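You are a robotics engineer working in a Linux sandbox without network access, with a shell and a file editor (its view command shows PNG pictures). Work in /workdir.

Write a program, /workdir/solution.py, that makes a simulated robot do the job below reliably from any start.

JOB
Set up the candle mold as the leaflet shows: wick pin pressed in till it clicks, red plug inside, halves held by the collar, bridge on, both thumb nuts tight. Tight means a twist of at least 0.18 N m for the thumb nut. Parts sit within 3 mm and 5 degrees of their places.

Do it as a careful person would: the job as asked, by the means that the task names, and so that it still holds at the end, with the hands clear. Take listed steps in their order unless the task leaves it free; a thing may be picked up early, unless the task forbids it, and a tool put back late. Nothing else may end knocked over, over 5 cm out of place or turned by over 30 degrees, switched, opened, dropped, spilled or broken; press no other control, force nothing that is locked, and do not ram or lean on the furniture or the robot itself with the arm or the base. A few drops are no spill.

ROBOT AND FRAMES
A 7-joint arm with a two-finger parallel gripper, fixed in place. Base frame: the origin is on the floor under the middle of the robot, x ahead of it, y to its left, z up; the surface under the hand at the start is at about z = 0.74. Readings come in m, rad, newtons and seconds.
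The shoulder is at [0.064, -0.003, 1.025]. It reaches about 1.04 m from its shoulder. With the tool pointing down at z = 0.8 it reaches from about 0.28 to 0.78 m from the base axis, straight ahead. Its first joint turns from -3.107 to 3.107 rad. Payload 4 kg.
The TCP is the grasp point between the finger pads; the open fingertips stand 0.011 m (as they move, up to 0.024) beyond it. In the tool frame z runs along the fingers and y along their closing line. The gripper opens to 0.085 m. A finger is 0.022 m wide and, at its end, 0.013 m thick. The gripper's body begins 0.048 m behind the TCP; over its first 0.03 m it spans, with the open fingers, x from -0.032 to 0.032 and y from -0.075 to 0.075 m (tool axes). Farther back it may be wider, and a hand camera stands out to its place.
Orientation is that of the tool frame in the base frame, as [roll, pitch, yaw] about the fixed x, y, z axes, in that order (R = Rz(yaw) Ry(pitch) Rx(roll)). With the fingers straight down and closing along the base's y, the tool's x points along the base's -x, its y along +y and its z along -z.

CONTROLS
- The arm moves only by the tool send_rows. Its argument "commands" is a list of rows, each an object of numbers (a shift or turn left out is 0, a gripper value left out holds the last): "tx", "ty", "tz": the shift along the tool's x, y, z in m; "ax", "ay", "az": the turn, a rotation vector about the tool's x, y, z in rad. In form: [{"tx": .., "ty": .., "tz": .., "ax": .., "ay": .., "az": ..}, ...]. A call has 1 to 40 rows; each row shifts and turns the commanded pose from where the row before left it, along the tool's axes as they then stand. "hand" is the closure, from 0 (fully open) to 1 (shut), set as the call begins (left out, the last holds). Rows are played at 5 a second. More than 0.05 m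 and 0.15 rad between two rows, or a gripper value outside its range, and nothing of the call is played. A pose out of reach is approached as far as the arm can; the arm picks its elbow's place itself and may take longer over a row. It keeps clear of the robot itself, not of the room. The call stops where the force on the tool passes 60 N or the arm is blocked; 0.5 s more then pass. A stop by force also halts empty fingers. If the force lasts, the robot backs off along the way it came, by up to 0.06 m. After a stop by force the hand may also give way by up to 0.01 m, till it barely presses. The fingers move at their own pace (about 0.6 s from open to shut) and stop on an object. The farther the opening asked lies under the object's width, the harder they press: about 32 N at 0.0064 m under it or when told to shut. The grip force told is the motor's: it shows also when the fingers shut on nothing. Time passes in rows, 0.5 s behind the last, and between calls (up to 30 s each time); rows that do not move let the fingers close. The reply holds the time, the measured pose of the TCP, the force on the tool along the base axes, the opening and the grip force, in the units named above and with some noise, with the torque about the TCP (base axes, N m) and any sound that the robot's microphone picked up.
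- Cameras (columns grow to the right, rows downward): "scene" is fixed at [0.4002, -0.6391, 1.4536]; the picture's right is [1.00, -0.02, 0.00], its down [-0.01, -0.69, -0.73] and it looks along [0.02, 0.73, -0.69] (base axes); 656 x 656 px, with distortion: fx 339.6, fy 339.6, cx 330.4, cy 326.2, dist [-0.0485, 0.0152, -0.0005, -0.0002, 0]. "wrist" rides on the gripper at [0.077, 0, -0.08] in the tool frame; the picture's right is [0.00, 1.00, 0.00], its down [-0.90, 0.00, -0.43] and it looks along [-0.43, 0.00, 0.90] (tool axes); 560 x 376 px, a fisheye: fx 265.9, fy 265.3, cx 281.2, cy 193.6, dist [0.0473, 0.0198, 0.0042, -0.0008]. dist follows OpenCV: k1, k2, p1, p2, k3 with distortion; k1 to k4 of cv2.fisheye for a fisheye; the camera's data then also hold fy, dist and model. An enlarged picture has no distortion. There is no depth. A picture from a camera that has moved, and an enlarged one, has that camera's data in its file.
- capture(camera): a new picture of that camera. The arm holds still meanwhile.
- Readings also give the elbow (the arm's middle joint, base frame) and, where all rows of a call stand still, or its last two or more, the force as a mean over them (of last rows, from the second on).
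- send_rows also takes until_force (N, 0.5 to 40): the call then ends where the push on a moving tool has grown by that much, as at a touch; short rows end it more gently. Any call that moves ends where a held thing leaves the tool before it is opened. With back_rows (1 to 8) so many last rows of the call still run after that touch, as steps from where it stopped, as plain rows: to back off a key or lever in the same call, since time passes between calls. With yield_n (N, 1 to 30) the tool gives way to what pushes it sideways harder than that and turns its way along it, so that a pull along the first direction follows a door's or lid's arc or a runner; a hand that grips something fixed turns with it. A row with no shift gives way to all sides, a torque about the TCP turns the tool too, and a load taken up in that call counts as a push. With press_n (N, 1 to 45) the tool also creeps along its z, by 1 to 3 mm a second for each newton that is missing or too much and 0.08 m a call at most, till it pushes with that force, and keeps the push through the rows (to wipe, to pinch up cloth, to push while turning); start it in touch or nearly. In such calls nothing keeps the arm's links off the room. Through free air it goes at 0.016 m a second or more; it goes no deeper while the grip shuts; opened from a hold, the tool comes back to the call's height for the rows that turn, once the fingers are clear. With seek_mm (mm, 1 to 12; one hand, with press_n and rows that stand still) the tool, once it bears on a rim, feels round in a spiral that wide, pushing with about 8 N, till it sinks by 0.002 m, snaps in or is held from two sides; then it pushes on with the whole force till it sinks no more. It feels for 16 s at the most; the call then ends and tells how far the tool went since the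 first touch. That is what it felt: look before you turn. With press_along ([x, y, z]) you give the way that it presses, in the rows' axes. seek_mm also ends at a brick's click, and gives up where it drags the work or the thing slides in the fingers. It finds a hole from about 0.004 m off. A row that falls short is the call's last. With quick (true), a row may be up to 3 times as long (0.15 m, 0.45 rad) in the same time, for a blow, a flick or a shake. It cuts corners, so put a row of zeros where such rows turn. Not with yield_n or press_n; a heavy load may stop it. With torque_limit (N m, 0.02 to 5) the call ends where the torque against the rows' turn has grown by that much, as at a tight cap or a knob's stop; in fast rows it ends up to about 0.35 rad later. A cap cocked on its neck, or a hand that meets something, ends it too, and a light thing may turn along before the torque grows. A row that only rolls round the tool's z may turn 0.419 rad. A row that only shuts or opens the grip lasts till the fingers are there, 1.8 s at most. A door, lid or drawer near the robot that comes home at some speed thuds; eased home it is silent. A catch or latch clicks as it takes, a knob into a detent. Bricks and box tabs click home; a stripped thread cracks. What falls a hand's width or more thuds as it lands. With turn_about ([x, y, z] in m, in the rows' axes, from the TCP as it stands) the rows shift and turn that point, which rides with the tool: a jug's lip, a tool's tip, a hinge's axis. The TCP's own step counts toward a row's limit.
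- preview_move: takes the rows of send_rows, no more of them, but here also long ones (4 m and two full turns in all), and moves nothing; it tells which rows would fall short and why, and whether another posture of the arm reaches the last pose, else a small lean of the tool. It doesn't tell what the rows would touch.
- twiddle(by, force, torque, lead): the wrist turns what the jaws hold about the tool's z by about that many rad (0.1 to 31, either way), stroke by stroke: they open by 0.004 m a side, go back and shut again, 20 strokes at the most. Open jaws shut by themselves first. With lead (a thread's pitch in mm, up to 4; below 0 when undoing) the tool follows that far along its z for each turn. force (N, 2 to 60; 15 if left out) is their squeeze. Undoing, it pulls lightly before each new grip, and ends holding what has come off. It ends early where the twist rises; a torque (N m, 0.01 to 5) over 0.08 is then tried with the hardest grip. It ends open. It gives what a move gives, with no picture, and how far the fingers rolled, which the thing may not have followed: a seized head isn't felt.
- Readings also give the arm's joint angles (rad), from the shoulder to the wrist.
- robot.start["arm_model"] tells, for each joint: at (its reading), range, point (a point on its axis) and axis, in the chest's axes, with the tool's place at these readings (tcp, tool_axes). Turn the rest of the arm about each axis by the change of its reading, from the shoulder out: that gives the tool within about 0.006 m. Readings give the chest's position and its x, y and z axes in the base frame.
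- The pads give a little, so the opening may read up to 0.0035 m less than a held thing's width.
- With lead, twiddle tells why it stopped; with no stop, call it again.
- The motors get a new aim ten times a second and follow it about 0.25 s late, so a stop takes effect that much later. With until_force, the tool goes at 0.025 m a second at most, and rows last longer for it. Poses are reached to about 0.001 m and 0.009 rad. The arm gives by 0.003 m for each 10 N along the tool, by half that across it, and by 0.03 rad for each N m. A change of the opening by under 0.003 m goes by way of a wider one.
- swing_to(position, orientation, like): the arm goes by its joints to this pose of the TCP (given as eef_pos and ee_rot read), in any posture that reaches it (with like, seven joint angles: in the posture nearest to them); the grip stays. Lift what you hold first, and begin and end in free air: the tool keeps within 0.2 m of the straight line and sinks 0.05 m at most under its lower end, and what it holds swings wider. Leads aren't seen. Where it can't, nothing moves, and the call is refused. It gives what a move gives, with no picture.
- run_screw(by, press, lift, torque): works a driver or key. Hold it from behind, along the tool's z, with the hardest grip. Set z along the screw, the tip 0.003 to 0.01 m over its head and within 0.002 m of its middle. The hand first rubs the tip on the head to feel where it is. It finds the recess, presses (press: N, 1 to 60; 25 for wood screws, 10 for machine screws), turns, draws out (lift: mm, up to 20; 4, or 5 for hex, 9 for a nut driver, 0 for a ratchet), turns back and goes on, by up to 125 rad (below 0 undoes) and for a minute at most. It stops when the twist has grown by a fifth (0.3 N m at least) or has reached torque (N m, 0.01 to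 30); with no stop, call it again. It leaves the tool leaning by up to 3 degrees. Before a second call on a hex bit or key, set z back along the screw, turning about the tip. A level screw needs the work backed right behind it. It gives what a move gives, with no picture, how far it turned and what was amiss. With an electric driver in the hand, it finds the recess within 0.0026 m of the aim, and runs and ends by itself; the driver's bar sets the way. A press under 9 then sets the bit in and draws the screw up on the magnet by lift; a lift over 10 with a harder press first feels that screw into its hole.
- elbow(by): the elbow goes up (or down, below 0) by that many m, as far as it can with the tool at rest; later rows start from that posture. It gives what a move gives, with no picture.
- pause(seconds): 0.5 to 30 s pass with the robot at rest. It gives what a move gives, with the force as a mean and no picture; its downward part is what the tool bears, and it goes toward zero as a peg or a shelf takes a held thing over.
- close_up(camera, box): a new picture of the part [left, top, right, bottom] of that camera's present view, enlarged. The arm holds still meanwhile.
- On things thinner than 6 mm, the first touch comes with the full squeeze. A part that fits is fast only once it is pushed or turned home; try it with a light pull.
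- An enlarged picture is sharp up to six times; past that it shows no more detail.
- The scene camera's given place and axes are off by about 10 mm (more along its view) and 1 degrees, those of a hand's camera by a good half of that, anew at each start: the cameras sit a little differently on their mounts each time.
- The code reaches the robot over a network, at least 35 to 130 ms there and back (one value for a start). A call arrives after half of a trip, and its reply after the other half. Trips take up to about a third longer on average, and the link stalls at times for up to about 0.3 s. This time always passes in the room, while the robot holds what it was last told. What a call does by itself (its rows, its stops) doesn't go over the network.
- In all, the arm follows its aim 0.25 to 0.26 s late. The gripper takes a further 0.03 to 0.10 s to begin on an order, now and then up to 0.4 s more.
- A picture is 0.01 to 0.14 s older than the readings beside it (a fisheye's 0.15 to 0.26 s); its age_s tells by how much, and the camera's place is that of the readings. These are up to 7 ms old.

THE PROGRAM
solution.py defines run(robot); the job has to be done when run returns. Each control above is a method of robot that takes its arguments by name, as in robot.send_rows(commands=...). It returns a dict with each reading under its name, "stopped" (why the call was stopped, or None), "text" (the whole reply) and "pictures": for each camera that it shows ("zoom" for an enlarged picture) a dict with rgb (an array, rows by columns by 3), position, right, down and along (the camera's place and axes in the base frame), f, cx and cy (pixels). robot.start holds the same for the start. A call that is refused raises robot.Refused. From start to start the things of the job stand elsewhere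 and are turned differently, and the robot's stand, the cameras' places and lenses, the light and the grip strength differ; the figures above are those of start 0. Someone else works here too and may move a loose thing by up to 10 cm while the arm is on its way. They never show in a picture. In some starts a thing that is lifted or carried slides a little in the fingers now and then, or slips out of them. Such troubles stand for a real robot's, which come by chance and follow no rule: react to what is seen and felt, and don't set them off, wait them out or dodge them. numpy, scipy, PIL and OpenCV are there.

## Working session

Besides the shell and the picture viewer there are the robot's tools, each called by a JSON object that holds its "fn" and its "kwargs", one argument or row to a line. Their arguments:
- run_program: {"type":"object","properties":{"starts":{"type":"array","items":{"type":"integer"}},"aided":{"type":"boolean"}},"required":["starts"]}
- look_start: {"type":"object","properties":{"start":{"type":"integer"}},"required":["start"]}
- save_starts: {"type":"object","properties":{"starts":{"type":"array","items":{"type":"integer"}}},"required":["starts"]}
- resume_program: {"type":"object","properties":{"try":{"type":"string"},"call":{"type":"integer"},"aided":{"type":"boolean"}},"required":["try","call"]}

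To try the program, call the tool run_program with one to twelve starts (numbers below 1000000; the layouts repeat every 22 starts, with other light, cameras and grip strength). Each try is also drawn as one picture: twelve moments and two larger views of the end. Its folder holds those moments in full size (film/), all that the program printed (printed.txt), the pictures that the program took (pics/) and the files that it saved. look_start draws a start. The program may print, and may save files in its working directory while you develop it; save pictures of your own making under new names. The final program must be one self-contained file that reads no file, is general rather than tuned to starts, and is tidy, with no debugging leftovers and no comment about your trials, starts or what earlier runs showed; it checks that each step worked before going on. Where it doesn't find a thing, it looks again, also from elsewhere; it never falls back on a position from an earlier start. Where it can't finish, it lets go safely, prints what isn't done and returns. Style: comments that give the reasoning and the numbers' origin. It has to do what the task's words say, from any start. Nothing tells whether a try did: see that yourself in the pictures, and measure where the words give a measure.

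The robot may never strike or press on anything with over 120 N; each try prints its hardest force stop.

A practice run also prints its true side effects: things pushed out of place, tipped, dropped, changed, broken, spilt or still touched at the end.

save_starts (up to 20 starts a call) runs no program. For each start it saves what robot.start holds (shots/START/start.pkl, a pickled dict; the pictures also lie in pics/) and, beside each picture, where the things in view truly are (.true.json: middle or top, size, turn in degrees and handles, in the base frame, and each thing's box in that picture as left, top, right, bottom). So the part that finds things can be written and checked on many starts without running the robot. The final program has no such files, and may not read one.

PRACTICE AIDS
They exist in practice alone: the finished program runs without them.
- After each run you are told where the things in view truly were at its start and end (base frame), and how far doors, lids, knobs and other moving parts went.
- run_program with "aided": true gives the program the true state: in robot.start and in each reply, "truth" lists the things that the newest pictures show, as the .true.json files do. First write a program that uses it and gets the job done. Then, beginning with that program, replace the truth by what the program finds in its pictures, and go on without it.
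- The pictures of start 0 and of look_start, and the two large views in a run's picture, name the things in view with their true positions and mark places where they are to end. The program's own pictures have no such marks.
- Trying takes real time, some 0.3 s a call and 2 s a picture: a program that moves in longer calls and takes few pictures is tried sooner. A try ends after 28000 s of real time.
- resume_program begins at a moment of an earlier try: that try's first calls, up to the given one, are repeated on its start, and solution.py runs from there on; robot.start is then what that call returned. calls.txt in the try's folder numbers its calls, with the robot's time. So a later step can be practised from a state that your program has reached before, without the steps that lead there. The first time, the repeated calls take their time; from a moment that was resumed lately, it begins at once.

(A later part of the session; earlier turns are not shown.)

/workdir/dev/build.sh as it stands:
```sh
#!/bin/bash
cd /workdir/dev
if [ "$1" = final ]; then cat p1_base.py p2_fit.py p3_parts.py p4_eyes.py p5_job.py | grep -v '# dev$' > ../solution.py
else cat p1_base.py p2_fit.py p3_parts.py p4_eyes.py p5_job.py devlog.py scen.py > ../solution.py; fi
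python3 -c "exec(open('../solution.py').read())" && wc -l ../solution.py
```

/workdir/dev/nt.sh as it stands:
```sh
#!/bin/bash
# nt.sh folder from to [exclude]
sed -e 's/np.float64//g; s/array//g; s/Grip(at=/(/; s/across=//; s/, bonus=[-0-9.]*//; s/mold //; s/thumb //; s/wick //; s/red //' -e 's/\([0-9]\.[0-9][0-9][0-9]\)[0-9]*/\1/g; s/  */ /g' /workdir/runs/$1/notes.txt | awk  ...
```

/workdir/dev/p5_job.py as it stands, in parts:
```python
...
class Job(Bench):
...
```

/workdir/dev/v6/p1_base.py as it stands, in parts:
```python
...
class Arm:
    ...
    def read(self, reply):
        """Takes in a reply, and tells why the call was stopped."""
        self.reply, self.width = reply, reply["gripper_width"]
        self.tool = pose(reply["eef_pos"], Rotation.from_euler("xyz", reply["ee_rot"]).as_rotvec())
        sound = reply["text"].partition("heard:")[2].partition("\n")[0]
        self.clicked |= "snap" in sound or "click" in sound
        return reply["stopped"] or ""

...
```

```bash
cd /workdir/dev; cat > scen.py <<'E'
def _scenario(rng): pass
class _Enough(BaseException): pass
def _do2(s,step): raise _Enough()
Job.do=_do2
_run2=run
def run(robot):
    try: _run2(robot)
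    except _Enough: print('survey done')
E
cp scen.py scen_survey.py; ./build.sh; cd ..; dev/nt.sh 040_start174 150 900 "views|search|foot|traces" | cut -c1-190 | head -120
```

```text
1781 ../solution.py
[155 t=254] sits plug 0.867 [ 0.35 -0.06 1.21] [ 0.16 0.68 -0. ] | err [0.6 0.4 0.6] tilt 0.7/0
[155 t=254] step stand the first half
[155 t=254] take half 0.007 [0.48 0.37 0.74] tilt 0.000 ((0.003, 0, 0.064), ([-0., -1., -0.]), width=0.045) None
[157 t=258] sight half 0.951 [ 0.64 -1.27 0. ] | err [-0.1 -0. -0.1] tilt 0.0/0
[162 t=263] sight half 0.975 [ 0.1 -0.01 0. ] | err [-0. -0.1 -0.1] tilt 0.0/0
[172 t=275] shut half 0.046
[173 t=275] hold half 0.664 0.246 [ 0.12 -1.37 0. ] [ 0. 0. -0.07] | err [-0.3 -0.2 -0.1] tilt 0.0/0
[174 t=277] setback stand the first half the half slipped out of the fingers
[184 t=290] sits half 0.061 [-0.33 0.09 -5.36] [-0.71 0.34 0.03] | err [129.6 -47.3 39. ] tilt 0.8/90
[189 t=296] sits half 0.057 [ 1.02 0.86 -7.51] [-1.57 -0.98 0.88] | err [105.2 93.6 8.1] tilt 1.9/0
[206 t=316] step stand the first half
[217 t=351] located half 0.911 1.360 [-1. 0.09 -0.02] | err [ 0.1 -0.3 1.6] tilt 91.4/90
[217 t=351] take half 0.007 [0.52 0.21 0.74] tilt 0.000 ((0.003, 0, 0.064), ([-0., -1., -0.]), width=0.045) None
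[219 t=375] sight half 0.967 [-0.41 -1.07 0. ] | err [-0.2 -0.9 -0.1] tilt 0.0/0
[223 t=380] sight half 0.975 [-0.08 0.07 0. ] | err [-0.2 -0.8 -0.1] tilt 0.0/0
[230 t=388] shut half 0.046
[231 t=388] hold half 0.697 0.197 [-0.09 0.66 0. ] [-0. -0. -0.04] | err [-0.5 -0.2 -0.1] tilt 0.0/0
[237 t=396] hold half 0.754 0.746 [ 1.76 -0.48 -1.22] [-0.23 -1.47 -2.33] | err [ 1.5 0.4 -1.6] tilt 1.5/0
[246 t=411] feel half [0. 0. 0.] [-0.78 -0.18 -0.44] [-0.5, 1.6, -0.5]
[253 t=418] sits half 0.828 [-1.22 0.43 0.83] [-0.45 -0.17 2.41] | err [0.2 0.5 0.2] tilt 0.5/0
[253 t=418] step stand the second half
[253 t=418] skewed 0.002 0.083
[253 t=418] take half -0.011 [0.47 0.36 0.77] tilt 0.400 ((0.003, 0, 0.064), ([0., 1., 0.]), width=0.045) [-1. -0. 0.]
[263 t=442] shut half 0.005
[263 t=442] spot 0.017 [0.45 0.41 0.76]
 !! [264 t=445] ['STOP stopped in row 6: the held thing left the tool; the commanded pose is now the measuone']
[264 t=445] setback stand the second half the half slipped out of the fingers
[274 t=461] sits half 0.832 [-1.35 0.72 0.53] [-0.58 -0.27 2.68] | err [ 0.2 0.6 -0. ] tilt 0.6/0
[279 t=466] sits half 0.098 [ 0.48 -0.59 0.85] [ 1.05 0.72 -3.21] | err [ 0.6 -21.2 0.1] tilt 1.3/0
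[295 t=485] step stand the second half
[305 t=519] located half 0.911 1.380 [-1. 0.08 -0.02] | err [0. 0.4 1.6] tilt 91.4/90
[305 t=519] take half -0.007 [0.45 0.39 0.76] tilt 0.000 ((0.003, 0, 0.064), ([0., 1., 0.]), width=0.045) [-1. -0. 0.]
[317 t=556] shut half 0.046
[317 t=556] spot 0.017 [0.45 0.42 0.76]
[334 t=601] located half 0.885 1.370 [-1. 0.08 -0.02] | err [ 0.1 -0.1 1.4] tilt 91.2/90
[334 t=601] take half -0.000 [0.45 0.42 0.76] tilt 1.000 ((0.003, 0, 0.064), ([0., 1., 0.]), width=0.045) [0. 0. 1.]
[342 t=636] shut half 0.046
[342 t=636] spot 0.018 [0.46 0.35 0.74]
 !! [343 t=639] ['STOP stopped in row 6: the held thing left the tool; the commanded pose is now the measuone']
[343 t=639] setback stand the second half the half slipped out of the fingers
[353 t=656] sits half 0.824 [-1.65 1.23 0.45] [-0.35 -0.19 2.53] | err [-0.1 0.3 -0.1] tilt 0.4/0
[358 t=662] sits half 0.098 [ 0.35 -1.1 0.48] [ 1. 0.09 -3.29] | err [ 0.3 -21.5 -0.2] tilt 1.0/0
[374 t=681] step stand the second half
[384 t=714] located half 0.891 1.360 [-1. -0.08 -0.02] | err [-0.2 -0.4 1.3] tilt 91.2/90
[384 t=714] take half -0.003 [0.47 0.39 0.76] tilt -0.600 ((0.002, 0, 0.03), ([-0., -1., -0.]), width=0.061) [0. 0. 1.]
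[391 t=754] shut half 0.062
[391 t=754] spot 0.017 [0.46 0.39 0.74]
[397 t=777] take half 0.009 [0.46 0.39 0.74] tilt 0.000 ((0.011, 0, 0.064), ([0., 1., 0.]), width=0.045) None
[399 t=785] sight half 0.893 [0.78 2.25 0. ] | err [ 0.1 -0.3 -0.1] tilt 0.0/0
[403 t=790] sight half 0.861 [-0.23 0.17 0. ] | err [-0.1 -0.1 -0.1] tilt 0.0/0
[411 t=799] shut half 0.046
[412 t=799] hold half 0.844 0.844 [-0.17 0.4 0. ] [-0. 0. -0.54] | err [ 0.1 0.2 -0.1] tilt 0.0/0
 !! [414 t=803] ['heard: thud, thud', 'STOP stopped in row 7: the held thing left the tool; the commanded pose is now the measuone']
[414 t=803] setback stand the second half the half slipped out of the fingers
[425 t=820] sits half 0.799 [-1.27 1.14 0.37] [-0.71 -0.26 2.58] | err [ 0.4 0.6 -0.2] tilt 0.8/0
[430 t=826] sits half 0.086 [ 0.67 -0.5 -2.08] [ 0.8 0.4 -3.44] | err [ 1. -21.7 -2.8] tilt 0.9/0
[446 t=844] step stand the second half
[458 t=880] located half 0.897 1.370 [-1. -0.09 -0.03] | err [ 0.2 -0.4 1.7] tilt 91.5/90
[458 t=880] take half -0.006 [0.51 0.36 0.77] tilt 0.000 ((0.003, 0, 0.064), ([0., 1., 0.]), width=0.045) [-1. -0. 0.]
[467 t=915] shut half 0.046
[467 t=915] spot 0.017 [0.45 0.36 0.76]
 !! [468 t=918] ['heard: thud']
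 !! [469 t=919] ['STOP stopped in row 4: the held thing left the tool; the commanded pose is now the measuone']
[469 t=919] setback stand the second half the half slipped out of the fingers
[479 t=934] sits half 0.725 [-1.17 0.79 0.24] [-1.08 -0.35 2.62] | err [ 0.7 0.5 -0.3] tilt 1.1/0
[484 t=940] sits half 0.094 [-0.02 -0.74 0.25] [ 1.14 0.2 -3.04] | err [ 0.7 -21.4 -0.4] tilt 1.2/0
[501 t=959] step stand the second half
[511 t=993] located half 0.885 1.370 [-1. 0.09 -0.02] | err [0. 0.2 1.4] tilt 91.1/90
[511 t=993] take half -0.007 [0.54 0.27 0.76] tilt 0.000 ((0.003, 0, 0.064), ([0., 1., 0.]), width=0.045) [-1. -0. 0.]
[519 t=1030] shut half 0.046
[519 t=1030] spot 0.017 [0.47 0.19 0.76]
 !! [520 t=1034] ['heard: thud', 'STOP stopped in row 6: the held thing left the tool; the commanded pose is now the measuone']
[520 t=1034] setback stand the second half the half slipped out of the fingers
[530 t=1048] sits half 0.820 [-0.86 0.87 0.71] [-0.71 -0.27 2.83] | err [0.5 0.5 0.1] tilt 0.8/0
[535 t=1053] sits half 0.102 [-0.44 -0.97 1.12] [ 1.22 -0.21 -3.34] | err [ 0.6 -21.5 0.5] tilt 1.2/0
[552 t=1073] step stand the second half
[562 t=1103] located half 0.905 1.360 [-1. -0.07 -0.02] | err [-0.5 -0.2 1.6] tilt 91.3/90
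[562 t=1103] take half -0.004 [0.52 0.23 0.76] tilt -0.600 ((0.011, 0, 0.064), ([-0., -1., -0.]), width=0.045) [0. 0. 1.]
[573 t=1136] shut half 0.046
[573 t=1136] spot 0.017 [0.48 0.25 0.74]
[579 t=1159] take half 0.009 [0.48 0.25 0.74] tilt 0.000 ((0.011, 0, 0.064), ([0., 1., 0.]), width=0.045) None
[581 t=1166] sight half 0.918 [-1.12 0.73 0. ] | err [-0.3 -0.7 -0.1] tilt 0.0/0
[586 t=1172] sight half 0.926 [0.25 0.2 0. ] | err [-0. -0.6 -0.1] tilt 0.0/0
[590 t=1177] shut half 0.046
[591 t=1177] hold half 0.852 0.844 [0.42 0.12 0. ] [-0. 0. -0.31] | err [-0.4 -0.4 -0.1] tilt 0.0/0
[596 t=1185] hold half 0.967 0.959 [ 0.72 0.28 -0.32] [ 0.18 -0.5 -0.1 ] | err [ 0.6 0. -0.1] tilt 0.3/0
[607 t=1202] feel half [0. 0. 0.] [-0.79 -0.58 0.19] [-0.4, -0.9, 0.0]
[614 t=1209] sits half 0.816 [-0.93 -0.55 0.41] [ 0.59 -0.61 0.49] | err [ 0.8 -0.2 -0.1] tilt 0.8/0
[620 t=1216] sits half 0.811 [ 0.49 -0.23 0.53] [ 0.32 -0.41 0.42] | err [-0.5 0.1 -0. ] tilt 0.5/0
[620 t=1216] step slide the collar on
[620 t=1216] take collar 0.008 [0.6 0.13 0.74] tilt 0.000 ((0, 0, 0.013), ([0., 1., 0.]), width=0.058) None
[622 t=1218] sight collar 0.940 [ 0.35 -0.66 0. ] | err [-0.2 0.5 -0.1] tilt 0.0/0
[626 t=1226] sight collar 0.910 [ 0.05 -0.07 0. ] | err [-0.1 0.4 -0.1] tilt 0.0/0
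[630 t=1231] shut collar 0.057
[631 t=1231] hold collar 0.760 0.760 [0.02 0.26 0. ] [0. 0. 0.] | err [ 0.2 0.4 -0.1] tilt 0.0/0
 !! [632 t=1234] ['STOP stopped in row 6: the held thing left the tool; the commanded pose is now the measuone']
[632 t=1234] setback slide the collar on the collar slipped out of the fingers
[641 t=1247] sits half 0.844 [0.19 0.48 0.23] [-0.35 -0.3 0.75] | err [ 0.1 0.2 -0.3] tilt 0.5/0
[646 t=1252] sits half 0.844 [-0.68 -1.02 0.25] [ 0.05 -0.52 0.75] | err [ 0.6 0.1 -0.3] tilt 0.5/0
[651 t=1257] sits collar 0.042 [-2.46 -0.06 -1.42] [-0.07 0.67 0. ] | err [ 35.9 189.2 62. ] tilt 0.7/0
[667 t=1276] step slide the collar on
[677 t=1307] edged collar 0.778 1.000 | err [0.4 0.2 0.1] tilt 0.5/0
[677 t=1307] located collar 0.910 0.670 [-0.01 -0. 1. ] | err [0.4 0.2 0.1] tilt 0.5/0
[677 t=1307] take collar 0.008 [0.6 0.13 0.74] tilt 0.000 ((0, 0, 0.013), ([0., 1., 0.]), width=0.058) None
[679 t=1324] sight collar 0.950 [0.41 0.14 0. ] | err [ 0.9 0.3 -0.1] tilt 0.0/0
[683 t=1332] sight collar 0.800 [-0.25 -0.34 0. ] | err [ 0.6 0. -0.1] tilt 0.0/0
[688 t=1338] shut collar 0.058
[689 t=1338] hold collar 0.740 0.730 [-0.23 0.02 0. ] [0. 0. 0.] | err [ 0.6 0.2 -0.1] tilt 0.0/0
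[694 t=1344] hold collar 0.710 0.720 [0.05 0.03 0.01] [ 0.1 -0.49 0. ] | err [-0.2 -0.3 -0.3] tilt 0.3/0
[697 t=1349] feel collar [0. 0. 0.] [-1.08 -0.15 29.11] [-0.6, 0.1, 1.3]
[699 t=1350] hold collar 0.710 0.710 [-0.05 -0.01 0.04] [-0.05 0.17 -0. ] | err [ 0.1 0.4 -0.4] tilt 0.4/1
[702 t=1353] feel collar [0. 0. 0.] [-0.68 0.11 29.75] [-1.3, 0.1, 0.8]
[704 t=1354] hold collar 0.720 0.730 [-0.01 0.01 0.02] [ 0.04 0.06 -0. ] | err [ 0.4 -0.8 -0.6] tilt 0.2/0
[706 t=1360] feel collar [-0.87 -0.5 0. ] [ 0.27 -1.37 0.67] [0.5, -0.6, 4.0]
[713 t=1367] sits collar 0.758 [-1.15 -0.62 0.5 ] [-0.16 0.24 -0. ] | err [ 0.2 -0.5 -0.1] tilt 0.3/0
[713 t=1367] step lay the bridge on
[719 t=1373] tip 0.942 [ -0.04 -0.87 104. ] | err [ 0.4 -0.3 -1.1] tilt 0.5/0
[719 t=1373] skewed 0.008 0.057
[719 t=1373] take bridge 0.000 [0.71 0.12 0.74] tilt 0.400 ((0, 0, 0.006), ([-0., -1., -0.]), width=0.02) [0. 0. 1.]
[722 t=1381] sight bridge 0.742 [1.22 0.22 0. ] | err [-0.3 0.5 -0.1] tilt 0.0/0
```

{"fn": "run_program", "kwargs": {
  "starts": [177,179,181,164,143,155,100,154],
  "aided": true
}}

```text
start 177: the program ran to its end; ended at 63 s after 37 calls; force stops 0; side effects: none; picture: runs/041_start177/film.png
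truly, at the start (base frame, m): mold plug middle [0.542, 0.461, 0.749], turned 135.0 degrees; mold half middle [0.761, 0.403, 0.78], turned -132.0 degrees; mold half middle [0.497, 0.255, 0.78], turned -11.0 degrees; mold collar middle [0.574, 0.155, 0.749], turned -100.0 degrees; wick bridge middle [0.732, 0.043, 0.746], turned -55.0 degrees; wick pin middle [0.709, 0.556, 0.804], turned 180.0 degrees; thumb nut middle [0.583, 0.062, 0.748], turned 91.0 degrees; thumb nut middle [0.641, 0.011, 0.748], turned 124.0 degrees
truly, at the end (base frame, m): mold plug middle [0.542, 0.461, 0.749], turned 135.0 degrees; mold half middle [0.761, 0.403, 0.78], turned -132.0 degrees; mold half middle [0.497, 0.255, 0.78], turned -11.0 degrees; mold collar middle [0.574, 0.155, 0.749], turned -100.0 degrees; wick bridge middle [0.732, 0.043, 0.746], turned -55.0 degrees; wick pin middle [0.709, 0.556, 0.804], turned 180.0 degrees; thumb nut middle [0.583, 0.062, 0.748], turned 91.0 degrees; thumb nut middle [0.641, 0.011, 0.748], turned 124.0 degrees; clay bowl bead middle [0.67, -0.085, 0.751], turned -70.0 degrees; clay wheel bead middle [0.58, -0.085, 0.748], turned -70.0 degrees; clay bird middle [0.735, -0.13, 0.763], turned -90.0 degrees; mold foot middle [0.64, 0.32, 0.799], turned -90.0 degrees; clay barrel bead middle [0.66, -0.17, 0.749], turned -70.0 degrees; clay ball bead middle [0.58, -0.17, 0.755], turned -70.0 degrees; leaflet middle [0.951, 0.33, 0.873], turned -91.0 degrees
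survey done

start 179: the program ran to its end; ended at 59 s after 36 calls; force stops 0; side effects: none; picture: runs/041_start179/film.png
truly, at the start (base frame, m): mold plug middle [0.552, 0.412, 0.749], turned 154.0 degrees; mold half middle [0.494, 0.286, 0.78], turned 32.0 degrees; mold half middle [0.681, 0.083, 0.78], turned -134.0 degrees; mold collar middle [0.554, 0.149, 0.749], turned 159.0 degrees; wick bridge middle [0.77, 0.042, 0.746], turned -87.0 degrees; wick pin middle [0.759, 0.456, 0.804], turned 180.0 degrees; thumb nut middle [0.643, -0.007, 0.748], turned -54.0 degrees; thumb nut middle [0.702, -0.057, 0.748], turned -157.0 degrees; clay wheel bead middle [0.63, -0.185, 0.748], turned -70.0 degrees; clay ball bead middle [0.63, -0.27, 0.755], turned -70.0 degrees; clay bowl bead middle [0.72, -0.185, 0.751], turned -70.0 degrees; clay barrel bead middle [0.71, -0.27, 0.749], turned -70.0 degrees
truly, at the end (base frame, m): mold plug middle [0.552, 0.412, 0.749], turned 154.0 degrees; mold half middle [0.494, 0.286, 0.78], turned 32.0 degrees; mold half middle [0.681, 0.083, 0.78], turned -134.0 degrees; mold collar middle [0.554, 0.149, 0.749], turned 159.0 degrees; wick bridge middle [0.77, 0.042, 0.746], turned -87.0 degrees; wick pin middle [0.759, 0.456, 0.804], turned 180.0 degrees; thumb nut middle [0.643, -0.007, 0.748], turned -54.0 degrees; thumb nut middle [0.702, -0.057, 0.748], turned -157.0 degrees; clay bowl bead middle [0.72, -0.185, 0.751], turned -70.0 degrees; clay wheel bead middle [0.63, -0.185, 0.748], turned -70.0 degrees; mold foot middle [0.69, 0.22, 0.799], turned -90.0 degrees; clay bird middle [0.785, -0.23, 0.763], turned -90.0 degrees; clay barrel bead middle [0.71, -0.27, 0.749], turned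 -70.0 degrees; clay ball bead middle [0.63, -0.27, 0.755], turned -70.0 degrees; leaflet middle [0.957, 0.229, 0.873], turned -85.0 degrees; totem foot middle [0.68, -0.4, 0.761], turned -90.0 degrees
survey done

start 181: the program ran to its end; ended at 61 s after 36 calls; force stops 0; side effects: none; picture: runs/041_start181/film.png
truly, at the start (base frame, m): mold plug middle [0.565, 0.315, 0.749], turned 2.0 degrees; mold half middle [0.663, 0.315, 0.78], turned -106.0 degrees; mold half middle [0.549, 0.154, 0.78], turned -177.0 degrees; mold collar middle [0.539, 0.071, 0.749], turned -14.0 degrees; wick bridge middle [0.737, -0.037, 0.746], turned 122.0 degrees; wick pin middle [0.759, 0.406, 0.804], turned 180.0 degrees; thumb nut middle [0.634, -0.074, 0.748], turned 40.0 degrees; thumb nut middle [0.636, -0.135, 0.748], turned 12.0 degrees; mold foot middle [0.69, 0.17, 0.799], turned -90.0 degrees
truly, at the end (base frame, m): mold plug middle [0.565, 0.315, 0.749], turned 2.0 degrees; mold half middle [0.663, 0.315, 0.78], turned -106.0 degrees; mold half middle [0.549, 0.154, 0.78], turned -177.0 degrees; mold collar middle [0.539, 0.071, 0.749], turned -14.0 degrees; wick bridge middle [0.737, -0.037, 0.746], turned 122.0 degrees; wick pin middle [0.759, 0.406, 0.804], turned 180.0 degrees; thumb nut middle [0.634, -0.074, 0.748], turned 40.0 degrees; thumb nut middle [0.636, -0.135, 0.748], turned 12.0 degrees; clay bowl bead middle [0.72, -0.235, 0.751], turned -70.0 degrees; clay wheel bead middle [0.63, -0.235, 0.748], turned -70.0 degrees; mold foot middle [0.69, 0.17, 0.799], turned -90.0 degrees; clay bird middle [0.785, -0.28, 0.763], turned -90.0 degrees; clay barrel bead middle [0.71, -0.32, 0.749], turned -70.0 degrees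; clay ball bead middle [0.63, -0.32, 0.755], turned -70.0 degrees; leaflet middle [0.979, 0.254, 0.873], turned -89.0 degrees; totem foot middle [0.68, -0.45, 0.761], turned -90.0 degrees
survey done

start 164: the program ran to its end; ended at 60 s after 36 calls; force stops 0; side effects: none; picture: runs/041_start164/film.png
truly, at the start (base frame, m): mold plug middle [0.532, 0.234, 0.749], turned 18.0 degrees; mold half middle [0.732, 0.092, 0.78], turned -15.0 degrees; mold half middle [0.628, 0.368, 0.78], turned -146.0 degrees; mold collar middle [0.461, 0.112, 0.749], turned 109.0 degrees; wick bridge middle [0.73, -0.074, 0.746], turned -175.0 degrees; wick pin middle [0.708, 0.356, 0.804], turned -180.0 degrees; thumb nut middle [0.578, -0.116, 0.748], turned 39.0 degrees; thumb nut middle [0.633, -0.128, 0.748], turned -132.0 degrees; mold foot middle [0.64, 0.12, 0.799], turned -90.0 degrees
truly, at the end (base frame, m): mold plug middle [0.532, 0.234, 0.749], turned 18.0 degrees; mold half middle [0.732, 0.092, 0.78], turned -15.0 degrees; mold half middle [0.628, 0.368, 0.78], turned -146.0 degrees; mold collar middle [0.461, 0.112, 0.749], turned 109.0 degrees; wick bridge middle [0.73, -0.074, 0.746], turned -175.0 degrees; wick pin middle [0.708, 0.356, 0.804], turned -180.0 degrees; thumb nut middle [0.578, -0.116, 0.748], turned 39.0 degrees; thumb nut middle [0.633, -0.128, 0.748], turned -132.0 degrees; clay bowl bead middle [0.67, -0.285, 0.751], turned -70.0 degrees; mold foot middle [0.64, 0.12, 0.799], turned -90.0 degrees; clay wheel bead middle [0.58, -0.285, 0.748], turned -70.0 degrees; clay bird middle [0.735, -0.329, 0.763], turned -90.0 degrees; clay barrel bead middle [0.66, -0.37, 0.749], turned -70.0 degrees;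 clay ball bead middle [0.58, -0.37, 0.755], turned -70.0 degrees; leaflet middle [0.908, 0.226, 0.873], turned -87.0 degrees
survey done

start 143: the program ran to its end; ended at 59 s after 36 calls; force stops 0; side effects: none; picture: runs/041_start143/film.png
truly, at the start (base frame, m): mold plug middle [0.427, 0.203, 0.749], turned 29.0 degrees; mold half middle [0.673, 0.33, 0.78], turned 106.0 degrees; mold half middle [0.747, 0.173, 0.78], turned 92.0 degrees; mold collar middle [0.485, 0.089, 0.749], turned 15.0 degrees; wick bridge middle [0.746, 0.042, 0.746], turned -68.0 degrees; wick pin middle [0.709, 0.406, 0.804], turned 180.0 degrees; thumb nut middle [0.642, 0.027, 0.748], turned -138.0 degrees; thumb nut middle [0.559, 0.0, 0.748], turned -66.0 degrees; mold foot middle [0.64, 0.17, 0.799], turned -90.0 degrees
truly, at the end (base frame, m): mold plug middle [0.427, 0.203, 0.749], turned 29.0 degrees; mold half middle [0.673, 0.33, 0.78], turned 106.0 degrees; mold half middle [0.747, 0.173, 0.78], turned 92.0 degrees; mold collar middle [0.485, 0.089, 0.749], turned 15.0 degrees; wick bridge middle [0.746, 0.042, 0.746], turned -68.0 degrees; wick pin middle [0.709, 0.406, 0.804], turned 180.0 degrees; thumb nut middle [0.642, 0.027, 0.748], turned -138.0 degrees; thumb nut middle [0.559, 0.0, 0.748], turned -66.0 degrees; clay bowl bead middle [0.67, -0.235, 0.751], turned -70.0 degrees; mold foot middle [0.64, 0.17, 0.799], turned -90.0 degrees; clay wheel bead middle [0.58, -0.235, 0.748], turned -70.0 degrees; clay bird middle [0.735, -0.28, 0.763], turned -90.0 degrees; leaflet middle [0.932, 0.153, 0.873], turned -96.0 degrees; clay barrel bead middle [0.66, -0.32, 0.749], turned -70.0 degrees; clay ball bead middle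 [0.58, -0.32, 0.755], turned -70.0 degrees
survey done

start 155: the program ran to its end; ended at 60 s after 36 calls; force stops 0; side effects: none; picture: runs/041_start155/film.png
truly, at the start (base frame, m): mold plug middle [0.542, 0.461, 0.749], turned 135.0 degrees; mold half middle [0.761, 0.403, 0.78], turned -132.0 degrees; mold half middle [0.497, 0.255, 0.78], turned -11.0 degrees; mold collar middle [0.574, 0.155, 0.749], turned -100.0 degrees; wick bridge middle [0.732, 0.043, 0.746], turned -55.0 degrees; wick pin middle [0.709, 0.556, 0.804], turned 180.0 degrees; thumb nut middle [0.583, 0.062, 0.748], turned 91.0 degrees; thumb nut middle [0.641, 0.011, 0.748], turned 124.0 degrees; clay wheel bead middle [0.58, -0.085, 0.748], turned -70.0 degrees; clay ball bead middle [0.58, -0.17, 0.755], turned -70.0 degrees; clay bowl bead middle [0.67, -0.085, 0.751], turned -70.0 degrees; clay barrel bead middle [0.66, -0.17, 0.749], turned -70.0 degrees; clay bird middle [0.735, -0.13, 0.763], turned -90.0 degrees; totem foot middle [0.63, -0.3, 0.761], turned -90.0 degrees; clay block bead middle [0.58, -0.43, 0.75], turned -70.0 degrees
truly, at the end (base frame, m): mold plug middle [0.542, 0.461, 0.749], turned 135.0 degrees; mold half middle [0.761, 0.403, 0.78], turned -132.0 degrees; mold half middle [0.497, 0.255, 0.78], turned -11.0 degrees; mold collar middle [0.574, 0.155, 0.749], turned -100.0 degrees; wick bridge middle [0.732, 0.043, 0.746], turned -55.0 degrees; wick pin middle [0.709, 0.556, 0.804], turned 180.0 degrees; thumb nut middle [0.583, 0.062, 0.748], turned 91.0 degrees; thumb nut middle [0.641, 0.011, 0.748], turned 124.0 degrees; clay bowl bead middle [0.67, -0.085, 0.751], turned -70.0 degrees; clay wheel bead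 middle [0.58, -0.085, 0.748], turned -70.0 degrees; clay bird middle [0.735, -0.13, 0.763], turned -90.0 degrees; mold foot middle [0.64, 0.32, 0.799], turned -90.0 degrees; clay barrel bead middle [0.66, -0.17, 0.749], turned -70.0 degrees; clay ball bead middle [0.58, -0.17, 0.755], turned -70.0 degrees; leaflet middle [0.951, 0.33, 0.873], turned -91.0 degrees
survey done

start 100: the program ran to its end; ended at 61 s after 36 calls; force stops 0; side effects: none; picture: runs/041_start100/film.png
truly, at the start (base frame, m): mold plug middle [0.559, 0.143, 0.749], turned 154.0 degrees; mold half middle [0.752, 0.08, 0.78], turned 131.0 degrees; mold half middle [0.471, 0.102, 0.78], turned -153.0 degrees; mold collar middle [0.52, -0.073, 0.749], turned -54.0 degrees; wick bridge middle [0.767, -0.043, 0.746], turned -108.0 degrees; wick pin middle [0.708, 0.256, 0.804], turned -180.0 degrees; thumb nut middle [0.612, -0.259, 0.748], turned -150.0 degrees; thumb nut middle [0.595, -0.195, 0.748], turned 93.0 degrees; mold foot middle [0.64, 0.02, 0.799], turned -90.0 degrees
truly, at the end (base frame, m): mold plug middle [0.559, 0.143, 0.749], turned 154.0 degrees; mold half middle [0.752, 0.08, 0.78], turned 131.0 degrees; mold half middle [0.471, 0.102, 0.78], turned -153.0 degrees; mold collar middle [0.52, -0.073, 0.749], turned -54.0 degrees; wick bridge middle [0.767, -0.043, 0.746], turned -108.0 degrees; wick pin middle [0.708, 0.256, 0.804], turned -180.0 degrees; thumb nut middle [0.612, -0.259, 0.748], turned -150.0 degrees; thumb nut middle [0.595, -0.195, 0.748], turned 93.0 degrees; clay bowl bead middle [0.67, -0.385, 0.751], turned -70.0 degrees; clay wheel bead middle [0.58, -0.385, 0.748], turned -70.0 degrees; mold foot middle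 [0.64, 0.02, 0.799], turned -90.0 degrees; clay bird middle [0.735, -0.429, 0.763], turned -90.0 degrees; leaflet middle [0.924, -0.054, 0.873], turned -89.0 degrees; clay barrel bead middle [0.66, -0.47, 0.749], turned -70.0 degrees; clay ball bead middle [0.58, -0.47, 0.755], turned -70.0 degrees
survey done

start 154: the program ran to its end; ended at 60 s after 36 calls; force stops 0; side effects: none; picture: runs/041_start154/film.png
truly, at the start (base frame, m): mold plug middle [0.532, 0.199, 0.749], turned 171.0 degrees; mold half middle [0.62, 0.33, 0.78], turned -43.0 degrees; mold half middle [0.497, 0.281, 0.78], turned 31.0 degrees; mold collar middle [0.571, 0.121, 0.749], turned 116.0 degrees; wick bridge middle [0.693, -0.018, 0.746], turned 78.0 degrees; wick pin middle [0.759, 0.406, 0.804], turned 180.0 degrees; thumb nut middle [0.641, -0.162, 0.748], turned -24.0 degrees; thumb nut middle [0.61, -0.051, 0.748], turned -170.0 degrees
truly, at the end (base frame, m): mold plug middle [0.532, 0.199, 0.749], turned 171.0 degrees; mold half middle [0.62, 0.33, 0.78], turned -43.0 degrees; mold half middle [0.497, 0.281, 0.78], turned 31.0 degrees; mold collar middle [0.571, 0.121, 0.749], turned 116.0 degrees; wick bridge middle [0.693, -0.018, 0.746], turned 78.0 degrees; wick pin middle [0.759, 0.406, 0.804], turned 180.0 degrees; thumb nut middle [0.641, -0.162, 0.748], turned -24.0 degrees; thumb nut middle [0.61, -0.051, 0.748], turned -170.0 degrees; clay bowl bead middle [0.72, -0.235, 0.751], turned -70.0 degrees; clay wheel bead middle [0.63, -0.235, 0.748], turned -70.0 degrees; mold foot middle [0.69, 0.17, 0.799], turned -90.0 degrees; clay bird middle [0.785, -0.28, 0.763], turned -90.0 degrees; clay barrel bead middle [0.71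, -0.32, 0.749], turned -70.0 degrees; clay ball bead middle [0.63, -0.32, 0.755], turned -70.0 degrees; leaflet middle [0.935, 0.278, 0.873], turned -95.0 degrees
survey done
```

```bash
cd /workdir/dev; sed -i "s#ds=sorted.*#ds=sorted(glob.glob('/workdir/runs/041_*'))#" s2.py; python3 s2.py; for d in ../runs/041_*; do echo $d; grep -E "calib|search|setback" $d/notes.txt | sed -E 's/^\[[0-9]+ t=[0-9]+\] //; s/search //; s/ \[.*//' | tr '\n' ';'; echo; done
```

```text
041_start100 mount [ 1.6  1.8 -1. ] [-10.  25.  -5.] f 265.9 | none 0.31 [] | mount 0.53 [0 1 0 2 0 1] | f 0.33 [0] | all 0.54 [ -1  -2 -23  -7   2   1  71 -35] ['0.674', '0.667']
041_start143 mount [ 0.  -3.  -3.2] [13. -3.  2.] f 265.9 | none 0.28 [] | mount 0.52 [ 2  2  0  2 -2  0] | f 0.30 [1] | all 0.55 [ 2  2 -7  1 -2  0 21 -9] ['0.759', '0.712']
041_start154 mount [-12.4   2.7  -3.1] [ 2. -4. -3.] f 265.9 | none 0.57 [] | mount 0.73 [ 1  1  0  2 -3  0] | f 0.60 [-1] | all 0.78 [  2  -2 -20  -7  -3   0  62 -33] ['0.850', '0.743']
041_start155 mount [-4.8  2.2 -8.3] [-11.   1. -12.] f 265.9 | none 0.39 [] | mount 0.59 [1 2 0 6 0 0] | f 0.39 [-1] | all 0.59 [  1   3   4   7   0   0 -12   6] ['0.738', '0.682']
041_start164 mount [ 0.2  1.5 -6.9] [-5.  1.  0.] f 265.9 | none 0.30 [] | mount 0.51 [1 1 0 0 1 0] | f 0.31 [0] | all 0.54 [  1   2  16   4   1   0 -47  22] ['0.864', '0.691']
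041_start177 mount [-0.8 -4.5  6.4] [-4.  1.  1.] f 265.9 | none 0.53 [] | mount 0.71 [ 1  0  0  1 -1  0] | f 0.55 [0] | all 0.72 [  1  -1  -9  -3  -1   0  28 -14] ['0.844', '0.771']
041_start179 mount [-0.2  1.1 12.2] [12.  1.  2.] f 265.9 | none 0.52 [] | mount 0.70 [ 0  0  0 -2 -1  1] | f 0.52 [0] | all 0.71 [  0   0   7   0  -1   1 -23  10] ['0.861', '0.835']
041_start181 mount [-1.   2.  -2.6] [ 7. -8.  4.] f 265.9 | none 0.20 [] | mount 0.68 [ 2  1  0  1 -3 -1] | f 0.20 [0] | all 0.72 [  2  -1 -14  -6  -2  -1  45 -25] ['0.769', '0.739']
../runs/041_start100
foot 0.664;calib 0.816;wick pin 0.849;wick pin 0.562;wick pin 0.471;red plug 0.861;mold half 0.674;mold half 0.667;collar 0.687;bridge 0.587;thumb nut 0.813;thumb nut 0.803;
../runs/041_start143
foot 0.643;calib 0.798;wick pin 0.779;red plug 0.909;mold half 0.759;mold half 0.712;collar 0.809;bridge 0.645;bridge 0.576;thumb nut 0.752;thumb nut 0.470;
../runs/041_start154
foot 0.718;calib 0.840;wick pin 0.729;wick pin 0.533;red plug 0.891;mold half 0.850;mold half 0.743;collar 0.769;bridge 0.639;thumb nut 0.801;thumb nut 0.759;
../runs/041_start155
foot 0.709;calib 0.801;wick pin 0.774;wick pin 0.574;wick pin 0.468;red plug 0.858;mold half 0.738;mold half 0.682;collar 0.755;bridge 0.568;thumb nut 0.668;thumb nut 0.475;
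../runs/041_start164
foot 0.646;calib 0.844;wick pin 0.771;wick pin 0.458;red plug 0.869;mold half 0.864;mold half 0.691;collar 0.798;bridge 0.639;thumb nut 0.839;thumb nut 0.687;
../runs/041_start177
foot 0.673;calib 0.882;wick pin 0.761;wick pin 0.487;red plug 0.874;mold half 0.844;mold half 0.771;collar 0.741;bridge 0.580;bridge 0.511;thumb nut 0.766;thumb nut 0.544;
../runs/041_start179
foot 0.689;calib 0.842;wick pin 0.764;wick pin 0.553;red plug 0.842;mold half 0.861;mold half 0.835;collar 0.743;bridge 0.664;thumb nut 0.799;thumb nut 0.786;
../runs/041_start181
foot 0.689;calib 0.872;wick pin 0.751;red plug 0.827;mold half 0.769;mold half 0.739;collar 0.771;bridge 0.683;thumb nut 0.759;thumb nut 0.694;
```

```bash
cd /workdir/dev; cat > s3.py <<'E'
import glob,re,pickle,numpy as np,collections
rows=collections.defaultdict(list)
for d in sorted(glob.glob('/workdir/runs/03[4-9]_*')+glob.glob('/workdir/runs/04*_*')):
    try: txt=open(d+'/notes.txt').read()
    except: continue
    g=collections.defaultdict(list)
    for m in re.finditer(r'\[(\d+) t=\d+\] search ([a-z ]+) ([\d.]+) \[ *([-\d.]+) +([-\d.]+) *\]',txt):
        g[(int(m[1]),m[2].split()[-1])].append((float(m[3]),float(m[4]),float(m[5])))
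    if not g: continue
    n0=sorted({k[0] for k in g if k[1]!='foot'})[0]
    for (n,k),v in g.items():
        if n==n0 and k!='foot':
            c=2 if k in('half','nut') else 1
            rows[k].append((v[c-1][0] if len(v)>=c else 0, v[c] if len(v)>c else (0,0,0), v[:c], d[-12:]))
for k,r in rows.items():
    print(k,len(r),'weakest true',np.round(sorted(x[0] for x in r)[:8],2))
    for x in sorted(r,key=lambda x:x[0]-x[1][0])[:7]: print('    ',x)
E
python3 s3.py
```

```text
pin 56 weakest true [0.59 0.7  0.71 0.71 0.71 0.72 0.73 0.73]
     (0.587, (0.478, 0.26, 0.15), [(0.587, 0.71, 0.55)], '040_start177')
     (0.739, (0.598, 0.26, 0.15), [(0.739, 0.81, 0.36)], '038_start158')
     (0.755, (0.592, 0.26, 0.13), [(0.755, 0.71, 0.31)], '035_start129')
     (0.765, (0.579, 0.26, 0.09), [(0.765, 0.71, 0.56)], '038_start155')
     (0.714, (0.526, 0.26, 0.17), [(0.714, 0.76, 0.41)], '038_start154')
     (0.764, (0.575, 0.26, 0.12), [(0.764, 0.76, 0.31)], '038_start162')
     (0.763, (0.572, 0.26, 0.19), [(0.763, 0.76, 0.46)], '040_start179')
plug 56 weakest true [0.7  0.75 0.78 0.78 0.79 0.8  0.8  0.81]
     (0.697, (0, 0, 0), [(0.697, 0.54, 0.46)], '040_start177')
     (0.749, (0, 0, 0), [(0.749, 0.55, 0.41)], '040_start179')
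     (0.777, (0, 0, 0), [(0.777, 0.45, 0.47)], '037_start152')
     (0.784, (0, 0, 0), [(0.784, 0.45, 0.46)], '035_start130')
     (0.793, (0, 0, 0), [(0.793, 0.45, 0.46)], '040_start174')
     (0.795, (0, 0, 0), [(0.795, 0.61, 0.22)], '035_start129')
     (0.798, (0, 0, 0), [(0.798, 0.56, 0.32)], '040_start181')
half 55 weakest true [0.55 0.56 0.58 0.6  0.61 0.62 0.63 0.64]
     (0.546, (0, 0, 0), [(0.839, 0.64, 0.38), (0.546, 0.72, 0.1)], '039_start164')
     (0.565, (0, 0, 0), [(0.626, 0.48, 0.28), (0.565, 0.69, 0.09)], '040_start179')
     (0.58, (0, 0, 0), [(0.685, 0.47, 0.11), (0.58, 0.53, 0.2)], '035_start129')
     (0.598, (0, 0, 0), [(0.627, 0.67, 0.33), (0.598, 0.56, 0.16)], '040_start181')
     (0.613, (0, 0, 0), [(0.787, 0.52, 0.21), (0.613, 0.48, 0.37)], '035_start130')
     (0.619, (0, 0, 0), [(0.821, 0.77, 0.12), (0.619, 0.71, 0.27)], '038_start153')
     (0.631, (0, 0, 0), [(0.816, 0.77, 0.12), (0.631, 0.71, 0.27)], '035_start131')
collar 56 weakest true [0.53 0.69 0.69 0.7  0.7  0.71 0.71 0.72]
     (0.526, (0, 0, 0), [(0.526, 0.57, 0.15)], '040_start177')
     (0.687, (0, 0, 0), [(0.687, 0.52, -0.07)], '041_start100')
     (0.693, (0, 0, 0), [(0.693, 0.55, 0.15)], '040_start179')
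     (0.695, (0, 0, 0), [(0.695, 0.62, -0.02)], '035_start131')
     (0.701, (0, 0, 0), [(0.701, 0.58, 0.02)], '038_start162')
     (0.709, (0, 0, 0), [(0.709, 0.51, -0.06)], '037_start150')
     (0.714, (0, 0, 0), [(0.714, 0.56, 0.03)], '037_start147')
bridge 56 weakest true [0.48 0.56 0.57 0.57 0.58 0.58 0.58 0.59]
     (0.581, (0.579, 0.77, -0.04), [(0.581, 0.27, -0.11)], '039_start166')
     (0.478, (0.469, 0.27, 0.0), [(0.478, 0.73, 0.05)], '040_start177')
     (0.635, (0.61, 0.71, -0.09), [(0.635, 0.27, -0.09)], '039_start171')
     (0.661, (0.629, 0.71, -0.05), [(0.661, 0.27, -0.07)], '039_start167')
     (0.646, (0.611, 0.27, -0.07), [(0.646, 0.76, -0.13)], '040_start175')
     (0.68, (0.631, 0.71, -0.09), [(0.68, 0.27, -0.09)], '035_start127')
     (0.668, (0.601, 0.75, -0.02), [(0.668, 0.27, -0.05)], '039_start168')
nut 55 weakest true [0.   0.47 0.48 0.54 0.55 0.57 0.58 0.59]
     (0, (0, 0, 0), [(0.655, 0.58, 0.06)], '038_start155')
     (0.47, (0, 0, 0), [(0.752, 0.56, 0.0), (0.47, 0.64, 0.03)], '041_start143')
     (0.475, (0, 0, 0), [(0.668, 0.58, 0.06), (0.475, 0.64, 0.01)], '041_start155')
     (0.544, (0, 0, 0), [(0.766, 0.58, 0.06), (0.544, 0.64, 0.01)], '041_start177')
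     (0.552, (0, 0, 0), [(0.731, 0.51, -0.24), (0.552, 0.64, -0.31)], '037_start150')
     (0.574, (0, 0, 0), [(0.731, 0.58, -0.12), (0.574, 0.64, -0.13)], '039_start164')
     (0.583, (0, 0, 0), [(0.647, 0.71, -0.06), (0.583, 0.65, -0.01)], '040_start179')
```

```bash
cd /workdir; for s in 175 180; do echo == $s; dev/nt.sh 040_start$s 100 1500 "views|search|foot |traces|sight|sits|hold|feel|spot|edged|step" | cut -c1-170 | head -70; done
```

```text
== 175
[110 t=253] located pin 0.851 [(7.0), (1.0)] [0.17 0.98 0. ] | err [ 0.3 0.8 -1. ] tilt 89.7/90
[110 t=253] take pin 0.004 [0.62 0.28 0.74] tilt 1.000 ((0, 0, 0.091), ([0., 1., 0.]), width=0.005) None
[121 t=299] shut pin 0.005
[137 t=329] pin [0. 0. 0.] [ 0.37 -0.25 -2.58] [-0.1, -0.2, 0.0]
 !! [138 t=331] ['heard: snap']
[138 t=331] pressed 20 -0.147 [0.7, -0.5, 8.1] True
[146 t=342] tip 0.950 [ 1.72 0.86 103.98] | err [-0. 0.3 -0.5] tilt 1.0/1
[161 t=366] tip 0.958 [ -0.11 -0.37 104. ] | err [ 0.1 -0.3 -0.5] tilt 0.2/0
[161 t=366] take plug 0.008 [0.5 0.18 0.74] tilt 0.000 ((0, 0, 0.015), ([0., 1., 0.]), width=0.037) None
[173 t=383] shut plug 0.036
[194 t=412] take half 0.009 [0.71 0.27 0.74] tilt 0.000 ((0.003, 0, 0.064), ([0., 1., 0.]), width=0.045) None
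[205 t=431] shut half 0.046
[224 t=461] take half 0.002 [0.77 0.12 0.74] tilt -0.200 ((0.003, 0, 0.064), ([0., 1., 0.]), width=0.045) [0. 0. 1.]
[239 t=485] shut half 0.046
[245 t=508] take half 0.011 [0.58 0.29 0.74] tilt 0.000 ((0.011, 0, 0.064), ([0., 1., 0.]), width=0.045) None
[259 t=524] shut half 0.046
 !! [261 t=527] ['heard: thud', 'STOP stopped in row 6: the held thing left the tool; the commanded pose is now the measuone']
[261 t=527] setback stand the second half the half slipped out of the fingers
[302 t=605] located half 0.876 1.120 [-1. 0.09 -0.03] | err [0.2 0.2 1.4] tilt 91.7/90
[302 t=605] skewed 0.000 0.083
[302 t=605] take half -0.014 [0.62 0.36 0.77] tilt -0.400 ((0.011, 0, 0.064), ([0., 1., 0.]), width=0.045) [-1. -0. 0.]
[310 t=643] shut half 0.044
 !! [311 t=647] ['STOP stopped in row 6: the held thing left the tool; the commanded pose is now the measuone']
[311 t=647] setback stand the second half the half slipped out of the fingers
[353 t=723] located half 0.889 1.370 [-1. -0.08 -0.02] | err [-0.2 0.8 1.1] tilt 91.4/90
[353 t=723] take half -0.008 [0.59 0.34 0.76] tilt 0.000 ((0.002, 0, 0.03), ([-0., -1., -0.]), width=0.061) [-1. 0. -0.]
[360 t=757] shut half 0.062
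 !! [361 t=760] ['STOP stopped in row 6: the held thing left the tool; the commanded pose is now the measuone']
[361 t=760] setback stand the second half the half slipped out of the fingers
[403 t=832] located half 0.882 1.380 [-1. -0.08 -0.02] | err [-0.1 0.6 1.2] tilt 91.4/90
[403 t=832] take half -0.008 [0.55 0.32 0.76] tilt 0.000 ((0.002, 0, 0.03), ([-0., -1., -0.]), width=0.061) [-1. 0. -0.]
[410 t=866] shut half 0.062
 !! [412 t=873] ['STOP stopped in row 12: the held thing left the tool; the commanded pose is now the measuone']
[412 t=873] setback stand the second half the half slipped out of the fingers
[454 t=948] located half 0.851 0.900 [ 0.95 -0.02 0.3 ] | err [0.6 0.6 1.8] tilt 72.6/75
[454 t=948] take half -0.004 [0.79 0.39 0.74] tilt -0.600 ((0.011, 0, 0.064), ([0., 1., 0.]), width=0.045) [0. 0. 1.]
[467 t=986] shut half 0.046
[473 t=1011] take half 0.011 [0.58 0.31 0.74] tilt 0.000 ((0.011, 0, 0.064), ([0., 1., 0.]), width=0.045) None
[484 t=1025] shut half 0.046
[516 t=1063] take collar 0.008 [ 0.62 -0.02 0.74] tilt 0.000 ((0, 0, 0.013), ([0., 1., 0.]), width=0.058) None
[527 t=1079] shut collar 0.058
[549 t=1106] tip 0.942 [ -2.06 -1.64 103.97] | err [ 0.2 0.1 -1.5] tilt 1.4/1
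[560 t=1126] tip 0.933 [ -0.23 -0.02 104. ] | err [ 0. -0.2 -1.5] tilt 0.1/0
[560 t=1126] skewed 0.008 0.057
[560 t=1126] take bridge 0.000 [ 0.76 -0.13 0.74] tilt 0.400 ((0, 0, 0.011), ([0., 1., 0.]), width=0.02) [0. 0. 1.]
[575 t=1149] shut bridge 0.020
[581 t=1172] take bridge 0.008 [ 0.71 -0.15 0.74] tilt 0.000 ((0, 0, 0.011), ([0., 1., 0.]), width=0.02) None
[595 t=1191] shut bridge 0.020
 !! [598 t=1195] ['heard: thud', 'STOP stopped in row 10: the held thing left the tool; the commanded pose is now the measuone']
[598 t=1195] setback lay the bridge on the bridge slipped out of the fingers
[628 t=1240] tip 0.942 [ 0.38 0.06 104. ] | err [-0. 0.1 -1.5] tilt 0.2/0
[638 t=1267] located bridge 0.643 0.590 [0. 0.02 1. ] | err [-0.2 -0.2 -0.5] tilt 1.0/0
[638 t=1267] take bridge 0.008 [ 0.68 -0.05 0.74] tilt 0.000 ((0, 0, 0.011), ([0., 1., 0.]), width=0.02) None
[649 t=1293] shut bridge 0.020
== 180
[108 t=187] take half 0.010 [0.65 0.14 0.74] tilt 0.000 ((0.003, 0, 0.064), ([0., 1., 0.]), width=0.045) None
[121 t=206] shut half 0.046
 ## drop ['half', 'check_foot', -1, 0.5] at [0.64 0.14 0.89]
[125 t=210] setback stand the first half the half slipped out of the fingers
[168 t=288] located half 0.893 1.350 [-0.99 0.11 -0.02] | err [ 0.5 -0.3 1.2] tilt 91.4/90
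[168 t=288] take half -0.005 [0.86 0.33 0.74] tilt 1.000 ((0.004, (-0.003), 0.064), ([0.3 , 0.96, 0. ]), width=0.044) [0. 0. 1.]
[183 t=331] shut half 0.045
[189 t=353] take half 0.011 [0.64 0.31 0.74] tilt 0.000 ((0.003, 0, 0.064), ([0., 1., 0.]), width=0.045) None
[202 t=372] shut half 0.046
[227 t=413] skewed 0.008 0.081
[227 t=413] take half -0.003 [0.65 0.14 0.76] tilt -0.600 ((0.004, (-0.003), 0.064), ([-0.3 , -0.96, -0. ]), width=0.044) [0. 0. 1.]
[237 t=434] shut half 0.000
[237 t=434] setback stand the second half the fingers missed the half
[279 t=513] located half 0.879 1.370 [-1. -0.08 -0.02] | err [0.2 0.3 1. ] tilt 91.1/90
[279 t=513] take half -0.007 [0.69 0.18 0.76] tilt 0.000 ((0.003, 0, 0.064), ([0., 1., 0.]), width=0.045) [-1. -0. 0.]
[287 t=549] shut half 0.046
[303 t=589] located half 0.882 1.370 [-1. -0.07 -0.02] | err [0.3 0.6 1.1] tilt 91.2/90
[303 t=589] take half -0.001 [0.61 0.18 0.76] tilt 1.000 ((0.003, 0, 0.064), ([0., 1., 0.]), width=0.045) [0. 0. 1.]
[317 t=632] shut half 0.046
[323 t=657] take half 0.011 [0.58 0.23 0.74] tilt 0.000 ((0.011, 0, 0.064), ([0., 1., 0.]), width=0.045) None
[336 t=673] shut half 0.046
[371 t=720] take collar 0.008 [0.56 0. 0.74] tilt 0.000 ((0, 0, 0.013), ([0., 1., 0.]), width=0.058) None
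[381 t=737] shut collar 0.058
[406 t=768] tip 0.900 [ 0.44 -1.55 103.99] | err [ 0.7 0.2 -1.5] tilt 0.8/1
[418 t=785] tip 0.892 [ -0.21 -0.21 104. ] | err [ 0.4 -0.2 -1.5] tilt 0.2/0
[418 t=785] skewed 0.008 0.057
[418 t=785] take bridge 0.000 [ 0.76 -0.12 0.74] tilt 0.400 ((0, 0, 0.006), ([-0., -1., -0.]), width=0.02) [0. 0. 1.]
[430 t=805] shut bridge 0.020
[436 t=828] take bridge 0.008 [ 0.71 -0.12 0.74] tilt 0.000 ((0, 0, 0.011), ([0., 1., 0.]), width=0.02) None
[442 t=838] setback lay the bridge on the bridge isn't where it was
[474 t=888] tip 0.950 [ -0.1 0.31 104. ] | err [ 0.4 -0.3 -1.5] tilt 0.2/0
[474 t=888] take bridge 0.008 [ 0.71 -0.04 0.74] tilt 0.000 ((0, 0, 0.011), ([0., 1., 0.]), width=0.02) None
[488 t=907] shut bridge 0.019
```

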